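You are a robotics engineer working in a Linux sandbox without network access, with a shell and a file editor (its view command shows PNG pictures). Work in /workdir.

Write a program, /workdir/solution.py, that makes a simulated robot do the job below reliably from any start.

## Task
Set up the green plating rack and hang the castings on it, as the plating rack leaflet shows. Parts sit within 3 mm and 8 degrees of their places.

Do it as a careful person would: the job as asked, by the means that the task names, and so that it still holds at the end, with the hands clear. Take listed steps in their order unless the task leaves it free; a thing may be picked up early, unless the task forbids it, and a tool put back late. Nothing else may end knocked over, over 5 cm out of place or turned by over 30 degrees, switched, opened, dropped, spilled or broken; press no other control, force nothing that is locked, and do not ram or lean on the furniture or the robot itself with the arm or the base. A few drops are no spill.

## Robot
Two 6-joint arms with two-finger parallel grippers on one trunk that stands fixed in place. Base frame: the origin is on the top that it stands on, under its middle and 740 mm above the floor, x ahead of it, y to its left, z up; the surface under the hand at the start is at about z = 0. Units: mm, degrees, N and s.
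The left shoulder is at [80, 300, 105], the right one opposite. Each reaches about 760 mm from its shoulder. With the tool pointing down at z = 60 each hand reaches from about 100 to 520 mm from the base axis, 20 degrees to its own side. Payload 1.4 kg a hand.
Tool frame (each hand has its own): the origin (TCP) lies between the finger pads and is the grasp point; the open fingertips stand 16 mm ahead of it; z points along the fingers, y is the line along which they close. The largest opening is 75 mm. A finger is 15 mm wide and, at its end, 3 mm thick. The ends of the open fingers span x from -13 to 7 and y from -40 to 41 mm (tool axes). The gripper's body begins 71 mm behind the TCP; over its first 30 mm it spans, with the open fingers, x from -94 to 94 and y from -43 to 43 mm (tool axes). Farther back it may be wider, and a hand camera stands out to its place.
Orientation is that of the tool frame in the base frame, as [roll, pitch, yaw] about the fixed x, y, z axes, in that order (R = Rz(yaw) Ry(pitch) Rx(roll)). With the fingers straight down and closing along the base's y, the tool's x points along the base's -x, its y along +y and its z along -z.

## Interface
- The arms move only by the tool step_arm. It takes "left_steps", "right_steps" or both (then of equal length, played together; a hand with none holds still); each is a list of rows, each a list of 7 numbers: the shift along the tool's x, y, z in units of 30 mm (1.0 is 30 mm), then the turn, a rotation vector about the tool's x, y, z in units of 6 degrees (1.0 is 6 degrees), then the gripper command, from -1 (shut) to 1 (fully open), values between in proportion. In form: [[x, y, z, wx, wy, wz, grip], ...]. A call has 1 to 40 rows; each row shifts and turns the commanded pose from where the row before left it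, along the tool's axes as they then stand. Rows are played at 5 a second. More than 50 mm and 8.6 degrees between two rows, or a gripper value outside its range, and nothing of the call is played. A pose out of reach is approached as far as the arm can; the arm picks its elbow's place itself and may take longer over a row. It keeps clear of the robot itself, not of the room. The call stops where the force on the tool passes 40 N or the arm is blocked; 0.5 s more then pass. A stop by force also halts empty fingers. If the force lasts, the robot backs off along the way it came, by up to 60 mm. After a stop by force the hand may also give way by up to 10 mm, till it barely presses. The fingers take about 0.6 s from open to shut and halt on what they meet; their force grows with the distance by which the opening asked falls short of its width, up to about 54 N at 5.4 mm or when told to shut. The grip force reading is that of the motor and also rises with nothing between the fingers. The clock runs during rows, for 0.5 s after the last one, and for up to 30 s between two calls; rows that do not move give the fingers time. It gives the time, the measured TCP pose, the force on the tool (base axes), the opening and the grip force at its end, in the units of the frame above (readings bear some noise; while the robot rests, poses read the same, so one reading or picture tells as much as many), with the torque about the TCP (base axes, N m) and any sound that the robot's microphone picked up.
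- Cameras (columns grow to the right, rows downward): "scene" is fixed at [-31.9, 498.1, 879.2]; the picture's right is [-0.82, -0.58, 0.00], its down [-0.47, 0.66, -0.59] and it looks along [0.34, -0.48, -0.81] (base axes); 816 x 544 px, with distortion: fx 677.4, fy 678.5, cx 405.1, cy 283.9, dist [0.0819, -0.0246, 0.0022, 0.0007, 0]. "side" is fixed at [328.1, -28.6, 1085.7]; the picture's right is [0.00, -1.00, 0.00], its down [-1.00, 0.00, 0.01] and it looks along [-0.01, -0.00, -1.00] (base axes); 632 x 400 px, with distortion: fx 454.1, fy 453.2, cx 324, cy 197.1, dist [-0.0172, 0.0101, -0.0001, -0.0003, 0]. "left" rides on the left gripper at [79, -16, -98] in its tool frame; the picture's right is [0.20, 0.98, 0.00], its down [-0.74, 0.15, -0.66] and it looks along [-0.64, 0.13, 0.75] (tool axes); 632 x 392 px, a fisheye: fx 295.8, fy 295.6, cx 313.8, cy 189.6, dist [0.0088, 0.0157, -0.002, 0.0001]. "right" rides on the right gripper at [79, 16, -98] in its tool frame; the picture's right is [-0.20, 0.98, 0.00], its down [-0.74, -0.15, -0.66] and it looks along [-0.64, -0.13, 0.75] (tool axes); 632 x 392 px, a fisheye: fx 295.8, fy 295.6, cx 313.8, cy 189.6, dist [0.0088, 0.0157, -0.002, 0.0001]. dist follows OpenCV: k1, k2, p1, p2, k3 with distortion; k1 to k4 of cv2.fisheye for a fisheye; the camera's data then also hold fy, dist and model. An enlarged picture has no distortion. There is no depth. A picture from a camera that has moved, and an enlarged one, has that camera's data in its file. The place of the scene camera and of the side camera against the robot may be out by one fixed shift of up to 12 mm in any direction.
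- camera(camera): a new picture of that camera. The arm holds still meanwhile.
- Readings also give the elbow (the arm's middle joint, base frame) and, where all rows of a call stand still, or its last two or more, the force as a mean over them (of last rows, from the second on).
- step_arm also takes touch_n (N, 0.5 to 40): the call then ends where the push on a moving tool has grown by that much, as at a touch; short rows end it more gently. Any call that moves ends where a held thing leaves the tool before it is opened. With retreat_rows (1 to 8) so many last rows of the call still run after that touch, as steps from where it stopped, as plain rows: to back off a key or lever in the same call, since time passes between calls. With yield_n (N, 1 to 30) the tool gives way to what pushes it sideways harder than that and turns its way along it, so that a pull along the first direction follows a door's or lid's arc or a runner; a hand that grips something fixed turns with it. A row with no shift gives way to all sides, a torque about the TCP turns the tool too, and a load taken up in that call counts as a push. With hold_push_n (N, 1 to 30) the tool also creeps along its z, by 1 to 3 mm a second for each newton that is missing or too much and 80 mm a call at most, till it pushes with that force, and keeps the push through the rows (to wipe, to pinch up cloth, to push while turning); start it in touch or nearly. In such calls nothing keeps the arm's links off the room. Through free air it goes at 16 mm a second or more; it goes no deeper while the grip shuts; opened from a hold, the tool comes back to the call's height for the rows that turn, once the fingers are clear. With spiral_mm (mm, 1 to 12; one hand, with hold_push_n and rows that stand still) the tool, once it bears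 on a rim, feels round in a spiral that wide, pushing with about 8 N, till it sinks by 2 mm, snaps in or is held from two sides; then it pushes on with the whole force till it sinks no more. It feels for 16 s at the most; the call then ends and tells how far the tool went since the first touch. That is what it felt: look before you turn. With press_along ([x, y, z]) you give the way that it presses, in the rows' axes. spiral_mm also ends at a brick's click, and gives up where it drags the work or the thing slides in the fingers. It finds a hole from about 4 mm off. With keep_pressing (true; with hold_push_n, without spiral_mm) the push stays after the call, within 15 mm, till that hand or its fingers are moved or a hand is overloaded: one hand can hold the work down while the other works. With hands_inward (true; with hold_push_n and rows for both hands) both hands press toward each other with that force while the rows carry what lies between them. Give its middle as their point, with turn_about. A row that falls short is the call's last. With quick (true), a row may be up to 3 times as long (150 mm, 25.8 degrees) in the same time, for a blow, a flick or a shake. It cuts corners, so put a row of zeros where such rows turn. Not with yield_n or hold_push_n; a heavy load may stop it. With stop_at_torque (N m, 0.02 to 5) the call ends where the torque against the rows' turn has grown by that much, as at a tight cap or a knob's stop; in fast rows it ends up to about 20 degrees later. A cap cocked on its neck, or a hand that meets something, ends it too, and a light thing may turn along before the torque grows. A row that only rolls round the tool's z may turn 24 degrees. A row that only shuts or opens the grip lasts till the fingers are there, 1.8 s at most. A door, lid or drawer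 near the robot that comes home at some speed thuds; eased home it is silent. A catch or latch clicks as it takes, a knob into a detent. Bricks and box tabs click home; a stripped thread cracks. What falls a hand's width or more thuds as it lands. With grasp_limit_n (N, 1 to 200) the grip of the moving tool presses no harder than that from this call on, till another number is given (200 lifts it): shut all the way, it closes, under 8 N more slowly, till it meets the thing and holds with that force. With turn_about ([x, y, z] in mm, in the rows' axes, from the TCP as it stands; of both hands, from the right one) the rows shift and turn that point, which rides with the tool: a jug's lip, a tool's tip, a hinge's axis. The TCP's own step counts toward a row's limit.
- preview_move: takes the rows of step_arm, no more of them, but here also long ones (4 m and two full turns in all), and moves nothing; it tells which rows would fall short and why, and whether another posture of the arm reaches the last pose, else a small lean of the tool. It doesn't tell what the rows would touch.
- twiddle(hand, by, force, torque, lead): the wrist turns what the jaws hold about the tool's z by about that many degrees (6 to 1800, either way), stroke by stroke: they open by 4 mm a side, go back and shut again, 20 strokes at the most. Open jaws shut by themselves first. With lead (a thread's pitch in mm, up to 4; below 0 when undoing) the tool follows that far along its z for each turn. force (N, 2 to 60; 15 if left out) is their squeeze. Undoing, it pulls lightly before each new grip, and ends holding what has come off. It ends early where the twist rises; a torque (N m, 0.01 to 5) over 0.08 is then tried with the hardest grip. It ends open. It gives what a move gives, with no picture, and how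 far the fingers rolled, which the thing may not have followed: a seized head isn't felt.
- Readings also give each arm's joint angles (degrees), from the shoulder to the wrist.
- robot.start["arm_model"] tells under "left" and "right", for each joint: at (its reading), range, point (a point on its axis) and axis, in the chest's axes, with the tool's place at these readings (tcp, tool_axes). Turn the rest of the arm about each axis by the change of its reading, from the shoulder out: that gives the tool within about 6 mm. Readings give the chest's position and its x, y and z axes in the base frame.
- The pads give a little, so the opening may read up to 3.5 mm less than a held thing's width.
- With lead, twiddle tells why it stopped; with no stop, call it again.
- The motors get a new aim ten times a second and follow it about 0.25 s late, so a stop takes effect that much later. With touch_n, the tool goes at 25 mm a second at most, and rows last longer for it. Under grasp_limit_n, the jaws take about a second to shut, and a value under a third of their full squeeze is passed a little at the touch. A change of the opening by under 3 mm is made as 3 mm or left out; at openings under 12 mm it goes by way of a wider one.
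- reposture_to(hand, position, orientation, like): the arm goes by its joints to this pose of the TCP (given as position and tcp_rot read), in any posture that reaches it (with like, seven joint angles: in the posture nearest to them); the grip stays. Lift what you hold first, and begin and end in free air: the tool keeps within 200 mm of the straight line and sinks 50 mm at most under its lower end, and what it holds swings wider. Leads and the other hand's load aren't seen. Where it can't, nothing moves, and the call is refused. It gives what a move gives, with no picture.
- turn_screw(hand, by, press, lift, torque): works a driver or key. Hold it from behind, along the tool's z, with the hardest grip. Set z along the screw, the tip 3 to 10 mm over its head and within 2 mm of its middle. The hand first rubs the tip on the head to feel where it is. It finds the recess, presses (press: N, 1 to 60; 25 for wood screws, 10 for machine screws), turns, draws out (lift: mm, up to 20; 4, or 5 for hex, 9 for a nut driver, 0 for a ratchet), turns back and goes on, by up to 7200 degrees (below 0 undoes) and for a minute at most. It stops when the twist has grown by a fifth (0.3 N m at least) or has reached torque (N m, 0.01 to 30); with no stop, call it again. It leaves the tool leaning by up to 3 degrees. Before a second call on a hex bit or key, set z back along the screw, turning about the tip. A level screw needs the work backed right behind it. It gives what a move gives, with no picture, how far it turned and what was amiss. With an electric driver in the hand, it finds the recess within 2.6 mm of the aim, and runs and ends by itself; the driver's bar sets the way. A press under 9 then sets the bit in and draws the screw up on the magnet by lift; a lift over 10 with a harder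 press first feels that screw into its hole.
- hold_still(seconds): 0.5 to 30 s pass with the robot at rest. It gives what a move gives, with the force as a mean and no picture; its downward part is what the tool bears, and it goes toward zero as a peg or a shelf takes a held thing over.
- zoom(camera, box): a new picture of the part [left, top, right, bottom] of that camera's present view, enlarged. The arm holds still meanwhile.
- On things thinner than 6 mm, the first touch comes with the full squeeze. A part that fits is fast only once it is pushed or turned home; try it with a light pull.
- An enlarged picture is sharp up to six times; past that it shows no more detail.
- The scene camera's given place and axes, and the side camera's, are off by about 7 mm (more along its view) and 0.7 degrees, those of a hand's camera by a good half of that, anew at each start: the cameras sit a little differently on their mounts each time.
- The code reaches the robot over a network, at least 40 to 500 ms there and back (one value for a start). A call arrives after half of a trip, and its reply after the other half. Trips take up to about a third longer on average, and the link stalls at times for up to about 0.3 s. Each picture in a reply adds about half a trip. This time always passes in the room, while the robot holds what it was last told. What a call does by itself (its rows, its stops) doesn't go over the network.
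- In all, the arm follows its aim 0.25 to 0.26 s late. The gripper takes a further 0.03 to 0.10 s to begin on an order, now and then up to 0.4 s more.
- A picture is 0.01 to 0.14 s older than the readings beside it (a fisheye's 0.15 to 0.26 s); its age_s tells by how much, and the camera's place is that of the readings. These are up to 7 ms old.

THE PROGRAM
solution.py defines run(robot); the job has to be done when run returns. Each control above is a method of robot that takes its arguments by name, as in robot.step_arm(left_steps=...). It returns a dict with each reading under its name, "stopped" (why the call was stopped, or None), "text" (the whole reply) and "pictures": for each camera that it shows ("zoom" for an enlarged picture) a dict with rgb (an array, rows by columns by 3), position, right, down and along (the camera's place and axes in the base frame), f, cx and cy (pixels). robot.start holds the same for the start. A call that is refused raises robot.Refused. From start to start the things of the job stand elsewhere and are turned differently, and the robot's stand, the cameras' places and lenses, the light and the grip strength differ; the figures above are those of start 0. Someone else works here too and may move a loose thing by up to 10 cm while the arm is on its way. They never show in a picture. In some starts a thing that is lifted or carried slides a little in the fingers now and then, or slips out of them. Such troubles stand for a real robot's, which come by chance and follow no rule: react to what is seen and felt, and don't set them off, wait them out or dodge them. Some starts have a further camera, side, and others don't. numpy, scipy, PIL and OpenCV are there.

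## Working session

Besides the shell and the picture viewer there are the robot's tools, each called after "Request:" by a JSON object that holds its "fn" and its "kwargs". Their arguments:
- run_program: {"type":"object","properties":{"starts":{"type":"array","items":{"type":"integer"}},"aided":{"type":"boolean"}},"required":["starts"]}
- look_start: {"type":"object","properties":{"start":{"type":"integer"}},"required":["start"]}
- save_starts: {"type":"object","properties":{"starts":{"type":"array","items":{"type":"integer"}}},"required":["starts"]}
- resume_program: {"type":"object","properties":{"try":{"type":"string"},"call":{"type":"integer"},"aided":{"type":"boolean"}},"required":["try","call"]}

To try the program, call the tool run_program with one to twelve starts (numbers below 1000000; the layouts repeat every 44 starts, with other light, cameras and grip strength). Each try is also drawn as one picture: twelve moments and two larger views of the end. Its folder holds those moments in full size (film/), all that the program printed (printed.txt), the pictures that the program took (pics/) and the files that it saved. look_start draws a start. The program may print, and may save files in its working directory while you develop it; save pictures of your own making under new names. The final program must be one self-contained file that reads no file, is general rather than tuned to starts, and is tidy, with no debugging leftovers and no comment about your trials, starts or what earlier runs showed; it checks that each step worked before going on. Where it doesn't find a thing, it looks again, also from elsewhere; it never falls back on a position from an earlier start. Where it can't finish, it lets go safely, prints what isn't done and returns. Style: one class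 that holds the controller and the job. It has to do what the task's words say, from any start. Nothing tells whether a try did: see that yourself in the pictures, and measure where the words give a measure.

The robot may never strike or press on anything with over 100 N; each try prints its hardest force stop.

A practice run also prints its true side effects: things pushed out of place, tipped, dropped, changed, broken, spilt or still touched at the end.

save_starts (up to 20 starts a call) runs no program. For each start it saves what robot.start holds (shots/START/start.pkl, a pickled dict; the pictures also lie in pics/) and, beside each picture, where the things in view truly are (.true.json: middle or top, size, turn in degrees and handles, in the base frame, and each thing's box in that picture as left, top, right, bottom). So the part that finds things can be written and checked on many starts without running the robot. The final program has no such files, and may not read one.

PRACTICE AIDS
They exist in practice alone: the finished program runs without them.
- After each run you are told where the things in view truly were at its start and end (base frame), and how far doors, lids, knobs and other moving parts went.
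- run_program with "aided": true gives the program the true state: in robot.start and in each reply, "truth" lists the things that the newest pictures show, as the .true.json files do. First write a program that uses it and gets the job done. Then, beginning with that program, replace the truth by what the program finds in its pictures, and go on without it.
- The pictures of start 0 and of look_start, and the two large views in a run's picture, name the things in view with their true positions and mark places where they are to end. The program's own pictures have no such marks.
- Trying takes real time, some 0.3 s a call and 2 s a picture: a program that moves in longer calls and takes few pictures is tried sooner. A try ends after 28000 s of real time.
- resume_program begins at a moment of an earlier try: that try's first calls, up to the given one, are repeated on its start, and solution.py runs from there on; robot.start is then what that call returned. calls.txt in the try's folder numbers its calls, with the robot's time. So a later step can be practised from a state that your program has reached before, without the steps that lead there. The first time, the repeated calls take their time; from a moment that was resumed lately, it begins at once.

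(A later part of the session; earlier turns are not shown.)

```bash
cd /workdir && ./w.sh 53.99 60 260 150
```

```text
[61] travel left
[63] fit#64 part cbar .80 n229 [347.3 117.1 11.1 88.5]
[63] CORRECT left [289 120 22.] [3.2 1.4 -2.8] [1.5 .7 -.8]
[63] is [349.0, 115.0, 9.0, 1.0, 0]
[65] fit#65 part cbar .84 n196 [348.3 117.7 10.2 88.4]
[65] is [349.0, 115.0, 9.0, 1.0, 0]
[67] settle 1 [1.8 1.7 .2 -.1 .4 .1] -> [-.7 -.6 .3 .5 -.2 -.1] F [1.4, -.2, .8]
[68] grip 0 5.2 
[70] fit#66 held cbar .88 n119 [-.41 .57 -.78 .12 .03 -.15]
[70] seat_part left bar
[70] travel left
[72] travel right
[74] fit#67 rack green .95 n279 [-1.26 -2.3 2.17 -.72 .13 -.2]
[74] fit#68 held cbar .88 n111 [-.21 -.06 -.11 -.18 .03 -.22]
[76] fit#69 rack green .93 n247 [.04 -.58 -.78 -.19 -.1 .14]
[77] fit#70 rack green .96 n279 [-1.75 -1.58 1.19 -.39 .22 -.14]
[77] fit#71 held cbar .89 n113 [-.07 .28 -2.76 2.75 .06 -.03]
[77] fit#72 refit cbar .92 n288 [-.5 -.84 -.29 -.55 -.58 -.25]
[77] seen True [-.8 -5.8 24.8] TRUE [-.3 -4.5 24.9 0 .]
[78] settle 0 [.3 -.2 -.4 .1 .2 .1] -> [.3 -.2 -.4 .1 .2 .1] F [4.6, -4.8, .8]
[79] settle 0 [-.5 -.5 0 -.1 0 -.1] -> [-.5 -.5 0 -.1 0 -.1] F [3.3, -3.5, .6]
[82] fit#73 rack green .93 n273 [.33 -.47 -.3 -.14 -.12 .08]
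[83] fit#74 rack green .98 n252 [-1.89 -1.85 .83 -.48 .3 -.16]
[83] fit#75 held cbar .73 n112 [-.01 .56 -3.1 3.08 .14 -.08]
[83] fit#76 refit cbar .94 n286 [.31 .05 3.36 -2.84 -.56 .18]
[83] seen True [-.3 .9 .4] TRUE [-.1 1.5 -.1 0 1.]
[83] before [-.3 -.6 .4 -.1 -.3 -.1] TRUE [-.1 1.5 -.1 0 1.]
[84] grip 16.0 16.4 TRUE [-.1 1.5 -.1 0 .]
[85] inspect left bar
[86] fit#77 rack green .96 n339 [.29 -.26 -.28 -.09 -.05 .04]
[87] fit#78 rack green .95 n336 [-.85 -1.18 .16 -.26 .21 -.13]
[87] fit#79 at_rack cbar .80 n157 [.35 .61 .42 .5 .13 .14]
[87] fit#80 refit cbar .93 n302 [-.67 -.86 -.29 -.67 -.7 -.21]
[87] MISS bar [-.6 .7 .5] [1.1 .9] yaw -0 TRUE [-.1 1.5 -.1 0 .]
[87] plan bar
[87] -> right [99 49 9.] grasp [0 31 14 127 -127 .] via (array([170., ., 9.]), 0) 4.7
[87] pick right bar 
[87] travel left
[89] travel right
[91] fit#81 part cbar .87 n191 [99.8 53.6 14.9 1.9]
[91] CORRECT right [98 80 23.] [-1 -4.6 -6.2] [-.9 -2.1 -3.5]
[91] is [89.0, 45.0, 9.0, -86.0, 0]
[93] fit#82 part cbar .75 n179 [96.8 52.4 12.3 2.]
[93] is [89.0, 45.0, 9.0, -86.0, 0]
[95] settle 1 [1.7 .4 1.8 -.2 .4 .1] -> [-.9 -.6 -1.2 0 -.5 .1] F [.0, 3.0, -.9]
[96] grip 0 5.2 
[98] fit#83 held cbar .82 n145 [-.1 -.53 -2.35 .53 .27 .54]
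[98] set_down right
[98] travel right
[100] settle 0 [-.2 2.1 1.1 .3 0 -.] -> [-.2 2.1 1.1 .3 0 -.] F [1.0, -.5, .7]
[102] TOUCH 1.5 [-1.7 -.2 -1.5 .1 -.5 .1] F [.6, 1.7, 5.8]
[104] grip 20.0 20.2 
[105] plan bar
[105] -> right [171 1 9.] grasp [0 -62 13 -120 120 15.] via False 2.5
[105] pick right bar 
[106] travel right
[108] fit#84 part cbar .80 n221 [171.7 1.8 14.3 -.8]
[108] CORRECT right [171 -61 22.] [-.3 -.5 -5.5] [-.3 .1 -1.]
[108] is [164.0, -2.0, 9.0, -88.0, 0]
[110] fit#85 part cbar .84 n170 [170.5 1 13.6 -.8]
[110] is [164.0, -2.0, 9.0, -88.0, 0]
[112] settle 1 [-1.5 -.5 -1.3 .1 -.1 -.1] -> [-.4 -1.2 -.7 .3 .2 .4] F [-.7, -2.7, .5]
[113] grip 0 5.2 
[114] text ['stopped in row 13 (right hand): the held thing left the tool']
[114] PRINT the right arm stopped: stopped in row 13 (right hand): the held thing left the tool 
[114] recover
[116] grip 16.0 16.0 
[117] review
[117] travel left
[118] travel right
[120] fit#86 gauged_view green v54scene .98 n617 [-2.11 1.44 .39 .04 -.01 .04]
[121] fit#87 gauged_view green v55side .97 n665 [-1.85 1.07 .25 .01 -.01 .02]
[121] REVIEW bar [-.1 .7 .2] 1 yaw -0 s0.97 TRUE [-.1 1.5 -.1 0 .]
[121] survey
[123] fit#92 check_rack frame v56scene .97 n527 [-1.18 .98 -.06 0 -.01 .01]
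[123] fit#93 check_rack frame v57side .93 n573 [-1.53 .89 .01 -.01 -.03 .17]
[124] fit#94 find_tray tray v58scene .95 n196 [328 -292.2 -.1 -3.5]
[124] fit#95 find_tray medium hoop v58scene .80 n117 [-.44 .45 -.22 0 .01 -.01]
[124] fit#96 find_tray medium hoop v58scene .80 n122 [-.43 .46 -.22 0 .01 -.01]
[124] fit#97 find_tray medium hoop v58scene .80 n124 [-.44 .47 -.22 0 .01 -.01]
[124] fit#98 find_tray medium hoop v58scene .80 n127 [-.4 .44 -.22 0 .01 -.01]
[124] fit#99 find_tray large hoop v58scene .54 n171 [-.33 .58 -.1 0 .04 -.03]
[124] fit#100 find_tray large hoop v58scene .68 n170 [-.35 .47 -.07 0 .04 -.03]
[124] fit#101 find_tray large hoop v58scene .64 n142 [-.26 .27 -.03 0 .04 -.03]
[124] fit#102 find_tray large hoop v58scene .83 n113 [-.32 .46 -.09 0 .03 -.03]
[125] fit#103 find_block block v59scene .34 n118 [515.6 -430.3 .1 85.5]
[126] fit#104 find_block block v60scene .24 n111 [551.7 -197.8 0 135.6]
[127] fit#105 find_block block v61scene .28 n94 [650.8 -100.2 .1 174.8]
[128] fit#106 find_block block v62scene .03 n118 [-30.9 195 0 36.7]
[129] fit#107 find_block block v63scene .02 n100 [338.1 445 0 46.5]
[130] fit#108 find_block block v64scene .07 n59 [182.5 362.1 0 33.8]
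[131] fit#109 identify ring v65scene .21 n112 [241.7 -165.8 11.6 78.9]
[131] fit#110 identify hook v65scene .98 n157 [241.6 -168.9 6 78.3]
[132] fit#111 identify ring v66scene .98 n94 [448.1 -406.6 11.7 57.4]
[132] fit#112 identify hook v66scene .22 n139 [451 -411.5 6.6 47.8]
[133] fit#113 identify ring v67scene .15 n111 [467.3 394.2 12.1 164.3]
[133] fit#114 identify hook v67scene .20 n100 [473.2 396.4 6.8 -176.7]
[134] fit#115 find_block block v68side .97 n118 [218.6 -61.8 0 87.6]
[135] fit#116 identify bar v69side 1.00 n238 [473.2 188.5 8.9 93.6]
[135] fit#117 identify bar v69side 1.00 n238 [473.2 188.5 8.9 -86.4]
[135] fit#118 identify bar v69side .01 n237 [476 187.6 3 8.7]
[135] fit#119 identify bar v69side .01 n250 [476 187.6 3 8.7]
[135] fit#120 identify bar v69side .04 n238 [473.3 187.3 9.3 -86.5]
[135] fit#121 identify bar v69side .21 n238 [473.4 185.8 9.5 94.]
[136] fit#122 identify bar v70side .97 n238 [173.6 -6.6 9.2 179.2]
[136] fit#123 identify bar v70side .97 n238 [173.6 -6.6 9.2 -.8]
[136] fit#124 identify bar v70side .01 n250 [173.7 -9.9 3 -91.1]
[136] fit#125 identify bar v70side .01 n230 [164.7 -8 3 92.4]
[136] fit#126 identify bar v70side .46 n237 [178.2 -5.9 9.2 -1.2]
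[136] fit#127 identify bar v70side .18 n238 [174.1 -5.8 9.6 177.6]
[137] fit#128 identify ring v71side .95 n190 [453.6 -296.6 11.6 14.9]
[137] fit#129 identify hook v71side .20 n101 [459.5 -307.5 6.5 24.3]
[138] fit#130 identify ring v72side .32 n106 [228.7 33 11.8 102.]
[138] fit#131 identify hook v72side .97 n164 [223.8 33.1 6.5 98.2]
[139] fit#132 identify ring v73side .98 n95 [376.1 -422 11.6 151.]
[139] fit#133 identify hook v73side .14 n156 [376.3 -425.5 6.3 -22.1]
[140] fit#134 identify ring v74side .98 n94 [202.8 -294.6 11.7 122.3]
[140] fit#135 identify hook v74side .14 n157 [202.7 -297 6.5 125.1]
[140] plan bar
[140] -> right [174 -7 9.] grasp [0 -47 13 -120 120 15.] via False 5.7
[140] pick right bar 
[140] travel left
[142] travel right
[144] fit#136 part cbar .81 n225 [174.7 -3.2 13.8 -1.2]
[144] CORRECT right [173 -53 24.] [-.7 -3.3 -4.3] [-.3 -.6 -.4]
[144] is [167.0, -6.0, 9.0, -89.0, 0]
[146] fit#137 part cbar .77 n199 [173.7 -4.8 13 -1.4]
[146] is [167.0, -6.0, 9.0, -89.0, 0]
[147] settle 0 [.4 -.2 .5 .1 .1 .1] -> [.4 -.2 .5 .1 .1 .1] F [.7, .0, 1.5]
[148] grip 0 5.2 
[150] fit#138 held cbar .92 n141 [-.63 .88 -.96 1.52 .12 .31]
[150] seat_part right bar
[150] travel right
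[151] text ['stopped in row 11 (right hand): the held thing left the tool']
[151] !! travel the right arm stopped: stopped in row 11 (right hand): the held thing left the tool
[151] !! seat_part the right arm stopped: stopped in row 11 (right hand): the held thing left the tool
[151] PRINT the right arm stopped: stopped in row 11 (right hand): the held thing left the tool 
[151] recover
[153] grip 16.0 16.0 
[153] review
[153] travel left
[154] travel right
[156] fit#139 gauged_view green v78scene .98 n651 [-2.2 2.05 .34 .04 0 .06]
[157] fit#140 gauged_view green v79side .97 n666 [-1.89 1.75 .17 .01 -.03 .04]
[157] REVIEW bar [0 .7 .1] 1 yaw -0 s0.97 TRUE [-.1 1.5 -.1 0 .]
[157] survey
[159] fit#145 check_rack frame v80scene .97 n549 [-1.22 1.62 -.1 0 -.02 .03]
[159] fit#146 check_rack frame v81side .93 n578 [-1.57 1.45 -.01 -.01 -.03 .18]
[160] fit#147 find_tray tray v82scene .95 n197 [328 -292.3 -.1 -3.5]
[160] fit#148 find_tray medium hoop v82scene .79 n117 [-.45 .48 -.23 0 .01 -.01]
[160] fit#149 find_tray medium hoop v82scene .81 n121 [-.43 .44 -.21 0 .01 -.01]
[160] fit#150 find_tray medium hoop v82scene .80 n125 [-.43 .47 -.22 0 .01 -.01]
[160] fit#151 find_tray medium hoop v82scene .80 n129 [-.41 .47 -.22 0 .01 -.01]
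[160] fit#152 find_tray large hoop v82scene .58 n171 [-.33 .63 -.11 0 .04 -.03]
[160] fit#153 find_tray large hoop v82scene .66 n172 [-.35 .48 -.07 0 .03 -.04]
[160] fit#154 find_tray large hoop v82scene .64 n144 [-.26 .31 -.04 0 .04 -.03]
[160] fit#155 find_tray large hoop v82scene .80 n113 [-.31 .53 -.09 0 .03 -.03]
[161] fit#156 find_block block v83scene .36 n118 [515.9 -429.9 .1 85.7]
[162] fit#157 find_block block v84scene .28 n110 [553.5 -199.7 0 135.5]
[163] fit#158 find_block block v85scene .03 n97 [652.7 -94.3 0 144.8]
[164] fit#159 identify ring v86scene .98 n94 [448.1 -406.6 11.6 57.5]
[164] fit#160 identify hook v86scene .22 n141 [451.1 -411.6 6.7 47.8]
[165] fit#161 identify ring v87scene .23 n88 [239.9 -160 11.2 -1.9]
[165] fit#162 identify hook v87scene .89 n157 [241.6 -168.9 6 78.]
[166] fit#163 identify ring v88scene .42 n72 [251.6 318.6 11.8 91.2]
[166] fit#164 identify hook v88scene .21 n72 [251.5 317.6 6.5 85.5]
[167] fit#165 find_block block v89side .95 n118 [218.6 -61.8 0 87.6]
[168] fit#166 identify bar v90side .05 n237 [286.7 -24.5 8.8 178.2]
[168] fit#167 identify bar v90side .07 n237 [286.7 -24.5 8.8 -1.7]
[168] fit#168 identify bar v90side .00 n250 [287.2 -23.5 3 -84.5]
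[168] fit#169 identify bar v90side .16 n244 [286.9 -21.9 3 -110.1]
[168] fit#170 identify bar v90side .00 n235 [287 -21.1 9.3 -1.7]
[168] fit#171 identify bar v90side .86 n238 [286.9 -23.3 9.6 177.2]
[169] fit#172 identify ring v91side .95 n188 [453.5 -296.6 11.6 14.7]
[169] fit#173 identify hook v91side .17 n125 [450.7 -294.8 6.4 18.5]
[170] fit#174 identify bar v92side 1.00 n238 [473 188.5 8.9 93.6]
[170] fit#175 identify bar v92side 1.00 n238 [473.1 188.5 8.9 -86.4]
[170] fit#176 identify bar v92side .01 n236 [476 187.7 3 4.7]
[170] fit#177 identify bar v92side .01 n250 [476 187.7 3 4.7]
[170] fit#178 identify bar v92side .47 n238 [473.1 185.4 9.3 -86.4]
[170] fit#179 identify bar v92side .04 n238 [472.9 189 9.3 94.7]
[171] fit#180 identify ring v93side .36 n104 [224.9 32.8 11.8 97.6]
[171] fit#181 identify hook v93side .97 n164 [223.8 33.2 6.4 98.2]
[172] fit#182 identify ring v94side .98 n94 [376.1 -422 11.6 150.6]
[172] fit#183 identify hook v94side .15 n158 [376.2 -426 6.4 -21.7]
[173] fit#184 identify ring v95side .98 n94 [202.8 -294.6 11.7 122.3]
[173] fit#185 identify hook v95side .13 n156 [202.9 -296.9 6.5 125.5]
[173] plan bar
[173] -> left [473 188 9.] grasp [0 -62 13 -120 120 15.] via (array([395., 120., 9.]), -90) 9.5
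[173] pick left bar 
[173] travel right
[175] travel left
[177] fit#186 part cbar .80 n246 [470 189.8 7.3 -86.3]
[177] CORRECT left [411 185 22.] [3 -1.1 1.1] [1 -.6 .1]
[177] is [467.0, 212.0, 9.0, -174.0, 0]
[179] fit#187 part cbar .77 n214 [470.4 187.7 7.1 -86.5]
[179] is [467.0, 212.0, 9.0, -174.0, 0]
[180] settle 0 [.5 .4 .6 0 .2 .1] -> [.5 .4 .6 0 .2 .1] F [-.5, .6, .6]
[181] grip 0 5.2 
[183] fit#188 held cbar .87 n76 [-.19 -.24 .3 -.27 .2 .15]
[183] set_down left
[183] travel left
[185] settle 0 [1.7 -.9 2.2 -.3 -.3 .] -> [1.7 -.9 2.2 -.3 -.3 .] F [.0, .2, 1.7]
[187] TOUCH 2.4 [-1.5 -.7 -2.1 .2 -.3 -.1] F [-.3, .2, 4.3]
[189] grip 20.0 20.4 
[190] plan bar
[190] -> right [396 119 9.] grasp [0 -64 13 -114 114 24.] via False 6.9
[190] pick right bar 
[190] travel left
[192] travel right
[194] fit#189 part cbar .67 n230 [398.6 119.6 6.5 -90.7]
[194] CORRECT right [332 119 22.] [-2.7 -1.4 1.7] [-.4 -.2 1.]
[194] is [396.0, 141.0, 9.0, -178.0, 0]
[196] fit#190 part cbar .79 n192 [396.9 121.1 7.2 -90.4]
[196] is [396.0, 141.0, 9.0, -178.0, 0]
[199] settle 2 [1.5 -.3 1.3 0 .2 -.1] -> [.7 .1 .2 .9 -1.6 -.1] F [-.8, -.1, -1.3]
[200] grip 0 5.5 
[202] fit#191 held cbar .88 n154 [-.42 1.06 -1.31 -1.6 .24 -.07]
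[202] seat_part right bar
[202] travel right
[204] travel left
[206] fit#192 rack green .92 n476 [.08 4.66 -1.69 .55 .26 .16]
[206] fit#193 rack green .93 n474 [.13 4.8 -1.69 .59 .25 .16]
[206] fit#194 held cbar .60 n126 [-.09 -.03 -3.08 -2.28 -.07 .]
[206] fit#195 held cbar .45 n91 [.72 .3 .22 -3.27 .02 -.17]
[206] fit#196 held cbar .36 n128 [-.48 .4 9.31 9.99 -.04 .16]
[206] fit#197 held cbar .25 n76 [.21 2.19 -3.78 -3.87 0 -.12]
[206] fit#198 held cbar .27 n157 [-.11 .75 13.88 15.55 .14 -.19]
[206] fit#199 held cbar .17 n77 [.06 1.46 1.82 1.85 .01 -.05]
[206] fit#200 held cbar .16 n215 [-.75 .06 6.36 5.5 .02 .59]
[206] fit#201 held cbar .14 n83 [.05 -.24 -2.78 -1.91 0 -.09]
[206] fit#202 held cbar .08 n206 [-.75 -.95 2.91 1.4 .07 .26]
[206] fit#203 held cbar .12 n81 [.25 -3.77 -4.09 -2.67 -.03 -.11]
[206] fit#204 held cbar .11 n216 [-.04 -2.29 16.45 11.16 .07 -.12]
[208] fit#205 rack green .96 n416 [.86 2.26 -.13 .27 -.01 -.02]
[209] fit#206 rack green .92 n466 [-.39 2.28 -1.34 .43 .18 .05]
[209] fit#207 held cbar .81 n129 [-.13 -.07 3.08 2.46 -.07 .13]
[209] fit#208 refit cbar .91 n293 [.13 .38 .3 .15 -.37 .17]
[209] seen True [1.3 5.3 34.9] TRUE [1.1 5.9 33.9 0 5.]
[210] settle 0 [.1 .8 -.1 .1 .3 .1] -> [.1 .8 -.1 .1 .3 .1] F [-4.5, -2.6, -2.6]
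[211] settle 0 [-.1 .5 -.7 -.2 .4 .] -> [-.1 .5 -.7 -.2 .4 .] F [4.8, 1.9, 1.7]
[214] fit#209 rack green .98 n391 [.1 1.41 -.28 .2 .01 -.01]
[215] fit#210 rack green .90 n386 [-1.88 1.78 -.74 .32 .2 .12]
[215] fit#211 held cbar .57 n122 [-.49 -.19 -2.17 -1.97 .06 -.01]
[215] fit#212 held cbar .43 n76 [-.26 -.25 -2.54 -4.06 .15 -.09]
[215] fit#213 held cbar .53 n117 [-.4 .03 12.59 11.96 -.02 -.14]
[215] fit#214 held cbar .53 n62 [.02 1.09 1.38 .41 .09 -.4]
[215] fit#215 held cbar .23 n132 [-.09 -.36 -1.73 1.01 0 -.04]
[215] fit#216 held cbar .52 n62 [-.24 .5 -1.77 -1.34 .07 -.22]
[215] fit#217 held cbar .17 n240 [-.13 .32 5.86 5.6 -.08 .34]
[215] fit#218 held cbar .42 n66 [.15 -1.14 -6.53 -4.34 -.03 .01]
[215] fit#219 held cbar .16 n260 [.78 .43 12.93 11.26 -.15 -.32]
[215] fit#220 held cbar .15 n66 [-.16 -3.99 -1.71 -1.71 .03 .01]
[215] fit#221 held cbar .08 n130 [-.23 -.21 -4.11 -3.64 .02 .14]
[215] fit#222 refit cbar .86 n301 [.49 .13 1.91 1.82 .1 -.07]
[215] seen True [-.2 -1 .6] TRUE [-.1 -.1 -.1 0 1.]
[215] before [-.2 .5 .6 .1 .3 -.] TRUE [-.1 -.1 -.1 0 1.]
[216] grip 16.0 16.4 TRUE [-.1 -.1 -.1 0 .]
[217] inspect right bar
[218] fit#223 rack green .98 n530 [.07 1.23 -.19 .17 .04 -.01]
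[219] fit#224 rack green .92 n485 [-1.72 -.54 -3.1 -.1 .47 .04]
[219] fit#225 at_rack cbar .78 n154 [-.29 -.44 -.51 -.45 .2 .07]
[219] fit#226 refit cbar .87 n319 [.11 .4 .49 .62 -.27 .05]
[219] MISS bar [-.3 -1 .5] [1.2 .4] yaw 0 TRUE [-.1 -.1 -.1 0 .]
[219] plan bar
[219] survey
[219] travel left
[220] travel right
[223] fit#227 check_rack frame v109scene .98 n480 [-.13 1.21 -.03 -.01 -.01 .24]
[223] fit#228 check_rack frame v110side .94 n550 [-.35 .87 -.03 -.01 -.02 .36]
[224] fit#229 find_tray tray v111scene .95 n199 [328.1 -292.3 -.1 -3.5]
[224] fit#230 find_tray medium hoop v111scene .81 n117 [-.44 .44 -.22 0 .01 -.01]
[224] fit#231 find_tray medium hoop v111scene .80 n123 [-.43 .46 -.21 0 .01 -.01]
[224] fit#232 find_tray medium hoop v111scene .79 n125 [-.42 .46 -.22 0 .01 -.01]
[224] fit#233 find_tray medium hoop v111scene .80 n126 [-.38 .39 -.2 0 .01 -.01]
[224] fit#234 find_tray large hoop v111scene .58 n170 [-.34 .58 -.09 0 .04 -.04]
[224] fit#235 find_tray large hoop v111scene .67 n172 [-.37 .47 -.08 0 .03 -.04]
[224] fit#236 find_tray large hoop v111scene .63 n133 [-.23 .21 -.04 0 .04 -.02]
[224] fit#237 find_tray large hoop v111scene .78 n115 [-.29 .47 -.08 0 .03 -.03]
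[225] fit#238 find_block block v112scene .23 n118 [513.6 -421.7 0 79.7]
[226] fit#239 find_block block v113scene .25 n110 [545.5 -211 .1 146.5]
[227] fit#240 find_block block v114scene .23 n95 [651.5 -98.4 .1 173.4]
[228] fit#241 find_block block v115scene .05 n105 [-27.9 195.4 0 25.8]
[229] fit#242 find_block block v116scene .00 n78 [320.6 451.4 0 15.9]
[230] fit#243 identify ring v117scene .21 n112 [241.8 -165.8 11.7 79.]
[230] fit#244 identify hook v117scene .97 n158 [241.6 -168.9 6 78.3]
[231] fit#245 identify ring v118scene .98 n94 [448.1 -406.6 11.7 57.4]
[231] fit#246 identify hook v118scene .22 n141 [451.1 -411.5 6.7 47.8]
[232] fit#247 find_block block v119side .84 n118 [218.6 -61.8 0 87.6]
[233] fit#248 identify bar v120side .04 n237 [286.6 -24.7 8.8 178.2]
[233] fit#249 identify bar v120side .06 n236 [286.6 -24.7 8.8 -1.8]
[233] fit#250 identify bar v120side .00 n250 [283.7 -19 3 -81.3]
[233] fit#251 identify bar v120side .19 n241 [286.7 -22.5 3 -105.4]
[233] fit#252 identify bar v120side .01 n237 [287 -21 9.3 -1.6]
[233] fit#253 identify bar v120side .86 n237 [286.9 -23.3 9.6 177.1]
[234] fit#254 identify ring v121side .95 n195 [453.6 -296.7 11.6 -165.3]
[234] fit#255 identify hook v121side .19 n100 [459.5 -307.5 6.5 24.5]
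[235] fit#256 identify ring v122side .98 n95 [376 -422 11.7 150.6]
[235] fit#257 identify hook v122side .14 n153 [376.6 -423 6.7 -20.]
[236] fit#258 identify ring v123side .98 n94 [202.8 -294.6 11.7 122.2]
[236] fit#259 identify hook v123side .14 n158 [202.4 -297.1 6.7 -58.7]
[237] fit#260 identify ring v124side .30 n104 [228.1 33.8 11.9 86.1]
[237] fit#261 identify hook v124side .95 n164 [223.8 33.1 6.4 98.2]
[237] plan bar
[237] plan bar
[237] plan bar
[237] plan bar
[237] review
[238] fit#262 gauged_view green v125scene .98 n688 [-.94 1.55 .25 .03 -.01 .27]
[239] fit#263 gauged_view green v126side .97 n746 [-.63 1.17 .03 0 -.02 .26]
[239] REVIEW bar [-.1 .7 .1] 1 yaw 0 s0.97 TRUE [-.1 1.5 -.1 0 .]
[239] REVIEW bar [.1 -1 .1] 0 yaw -0 s0.97 TRUE [-.1 -.1 -.1 0 .]
[239] PRINT no bar can be taken 
[239] recover
[239] survey
[241] fit#268 check_rack frame v127scene .98 n485 [-.12 1.19 -.04 -.01 -.01 .24]
[241] fit#269 check_rack frame v128side .94 n549 [-.39 .94 -.02 -.01 -.02 .35]
[242] fit#270 find_tray tray v129scene .95 n199 [328.1 -292.3 -.2 -3.5]
[242] fit#271 find_tray medium hoop v129scene .79 n117 [-.45 .45 -.22 0 .01 -.01]
[242] fit#272 find_tray medium hoop v129scene .80 n121 [-.43 .45 -.21 0 .01 -.01]
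[242] fit#273 find_tray medium hoop v129scene .80 n125 [-.42 .47 -.22 0 .01 -.01]
[242] fit#274 find_tray medium hoop v129scene .79 n130 [-.4 .46 -.22 0 .01 -.01]
[242] fit#275 find_tray large hoop v129scene .57 n170 [-.31 .62 -.09 0 .04 -.04]
[242] fit#276 find_tray large hoop v129scene .66 n171 [-.35 .47 -.06 0 .04 -.04]
[242] fit#277 find_tray large hoop v129scene .63 n131 [-.24 .2 -.04 0 .03 -.02]
[242] fit#278 find_tray large hoop v129scene .81 n114 [-.33 .52 -.09 0 .03 -.03]
[243] fit#279 find_block block v130scene .25 n118 [514.1 -422.3 0 80.8]
[244] fit#280 find_block block v131scene .25 n110 [545.5 -210.9 .1 146.5]
[245] fit#281 find_block block v132scene .29 n95 [651.4 -98.8 .1 173.8]
[246] fit#282 find_block block v133scene .03 n117 [-28.6 189.3 0 43.4]
[247] fit#283 find_block block v134scene .01 n78 [330.5 454.8 0 16.9]
[248] fit#284 find_block block v135scene .04 n55 [181.1 361.3 0 42.5]
[249] fit#285 identify ring v136scene .21 n118 [241.8 -165.8 11.6 78.7]
[249] fit#286 identify hook v136scene .98 n157 [241.6 -168.9 6 78.3]
[250] fit#287 identify ring v137scene .99 n94 [448.1 -406.6 11.7 57.5]
[250] fit#288 identify hook v137scene .23 n140 [450.8 -411.2 6.9 -132.4]
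[251] fit#289 identify ring v138scene .13 n90 [465.3 395.6 12.2 41.8]
[251] fit#290 identify hook v138scene .18 n106 [473.1 396.4 6.9 -176.7]
[252] fit#291 find_block block v139side .84 n118 [218.6 -61.8 0 87.6]
[253] fit#292 identify bar v140side .04 n238 [286.6 -24.7 8.8 178.2]
[253] fit#293 identify bar v140side .07 n237 [286.6 -24.7 8.8 -1.8]
[253] fit#294 identify bar v140side .44 n250 [294.1 -28.1 3 92.9]
[253] fit#295 identify bar v140side .18 n243 [286.9 -22.6 3 -96.5]
[253] fit#296 identify bar v140side .01 n235 [287 -21.2 9.3 -1.5]
[253] fit#297 identify bar v140side .87 n238 [286.9 -23.4 9.6 177.1]
[254] fit#298 identify ring v141side .97 n190 [453.5 -296.7 11.6 -165.1]
[254] fit#299 identify hook v141side .17 n109 [454.1 -308.2 6.6 10.4]
[255] fit#300 identify ring v142side .97 n97 [376.1 -422 11.6 151.1]
[255] fit#301 identify hook v142side .16 n158 [376.2 -425.9 6.4 -21.6]
[256] fit#302 identify ring v143side .34 n101 [228 33.7 11.8 85.7]
[256] fit#303 identify hook v143side .97 n164 [223.8 33 6.4 98.2]
[257] fit#304 identify ring v144side .99 n94 [202.8 -294.6 11.7 122.3]
[257] fit#305 identify hook v144side .14 n158 [202.7 -297 6.5 125.]
[257] plan bar
[257] plan bar
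[257] plan bar
[257] review
[258] fit#306 gauged_view green v145scene .98 n688 [-.94 1.54 .26 .03 -.01 .27]
[259] fit#307 gauged_view green v146side .98 n746 [-.64 1.13 -.02 -.01 -.02 .26]
[259] REVIEW bar [-.1 .7 .1] 1 yaw 0 s0.97 TRUE [-.1 1.5 -.1 0 .]
[259] REVIEW bar [.1 -1 -.1] 0 yaw -0 s0.97 TRUE [-.1 -.1 -.1 0 .]
[259] PRINT no bar can be taken 
[259] recover
[259] survey
```

```bash
cd /workdir && cat v.py | head -80; cat a43.py; ls runs | tail -3; ls -d runs/*053* ; ls runs/*053*/ | head
```

```text
"""v.py run fit-numbers... | who=NAME | view=N | map"""
from dv import *
def rundir(r):
    a=str(r).split('.');return glob.glob(f'/workdir/runs/{int(a[0]):03d}_'+('start'+a[1] if a[1:] else '*'))[0]
def load(r):
    D=pickle.load(open(rundir(r)+'/dbg.pkl','rb'))
    if 'obs' not in D: D['obs']=[o for p in sorted(glob.glob(rundir(r)+'/obs*.pkl')) for o in pickle.load(open(p,'rb'))]
    return D
def fitview(D,n):
    f=D['fits'][n];v=getview(D,f['v']);v.pose=f['cam'];return f,v,cv2.imdecode(f['hidden'],0),{**SHAPES,'cbar':CLOSE_UPS['bar']}.get(f['kind']) or (hand_shape(75.) if f['kind']=='dark' else SHAPES['frame'])
def fitim(D,n,S):
    f,v,h,sh=fitview(D,n);return over(v,[(sh,f['pose'])],S,hidden=h,txt=f"#{n} {f['who']} {f['score']:.2f}")
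def getview(D,i):
    o=D['obs'][i];return Bag(name=o['name'],rgb=cv2.imdecode(o['jpg'],1),f=o['f'],centre=o['centre'],pose=o['pose'],cache={},hidden=cv2.imdecode(o['hidden'],0),id=i)
def job(D):
    j=object.__new__(PlatingRackJob);vars(j).update(D['st']);return j
def mapim(j,z=2):
    d=j.clutter_depth;im=np.dstack([(d>0)*np.where(j.clutter_tall,200,110)+30]*3).astype(np.uint8);im=cv2.resize(im,None,fx=z,fy=z,interpolation=0)
    for t in j.things:
        for H in apply(t.pose,SHAPES[t.kind].hulls): cv2.fillConvexPoly(im,cv2.convexHull(((H[:,:2]-MAP_LOW)[:,::-1]/MAP_CELL*z).astype(np.int32)),{'green':(0,200,0),'pale':(90,60,60),'silver':(255,255,255)}.get(SHAPES[t.kind].colour,(0,140,255)))
    return im[::-1,::-1].copy()
if __name__=='__main__':
    ims=[];S=400;N=4
    for a in sys.argv[1:]:
        if a[0]=='r' and a[1].isdigit(): D=load(a[1:])
        elif a[0]=='s' and a[1:].isdigit(): S=int(a[1:]);N=1600//S
        elif a=='map': m=mapim(job(D));ims.append(cv2.resize(m,None,fx=S/800,fy=S/800,interpolation=cv2.INTER_AREA))
        elif a[0]=='v': ims.append(over(getview(D,int(a[1:])),[],S,txt=a))
        else:
            F=[int(a)] if a.isdigit() else range(*map(int,a.split(':'))) if ':' in a else [n for n,f in enumerate(D['fits']) if a in f['who']+' '+f['kind']]
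            ims+=[fitim(D,n,S) for n in F]
    show(ims,min(N,len(ims)))
def fullview(r,D,i,pxmm,T=None,cam=None):
    o=D['obs'][i];p=sorted(glob.glob(rundir(r)+'/pics/*zoom*.png'),key=lambda s:int(s.split('/')[-1].split('_')[0]))[i];rgb=cv2.imread(p)[...,::-1];v=getview(D,i);k=rgb.shape[1]/v.rgb.shape[1];J=json.load(open(p[:-4]+'.json'))
    k=min(1,pxmm*norm(T[:3,3]-cam[:3,3])/J['f']);w=mkview(dict(J,rgb=np.ascontiguousarray(rgb)),cam,k);w.hidden=cv2.resize(v.hidden,w.rgb.shape[1::-1],interpolation=0);w.name=v.name;return w
from fake import *
for r in sys.argv[1:]:
    D=load(r);j=object.__new__(Fake);vars(j).update(D['st']);j.robot=Rb();j.daring=2
    sys.stdout.write(r+' '+'; '.join(f"{t.kind} {t.pose[:3,3].round()} "+(str(sum(bool(j.best_reach(a,t.kind,t.pose,g,False,t)) for a in j.arms for g in SHIFTING_GRASPS[t.kind])) if t.kind in PARTS else '') for t in j.things[1:] if not t.seat)+'\n')
053_start96
053_start98
053_start99
runs/053_start100
runs/053_start101
runs/053_start103
runs/053_start104
runs/053_start88
runs/053_start89
runs/053_start91
runs/053_start93
runs/053_start94
runs/053_start96
runs/053_start98
runs/053_start99
runs/053_start100/:
calls.txt
dbg.pkl
film
film.png
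log.txt
obs0000.pkl
obs0200.pkl
pics
printed.txt
```

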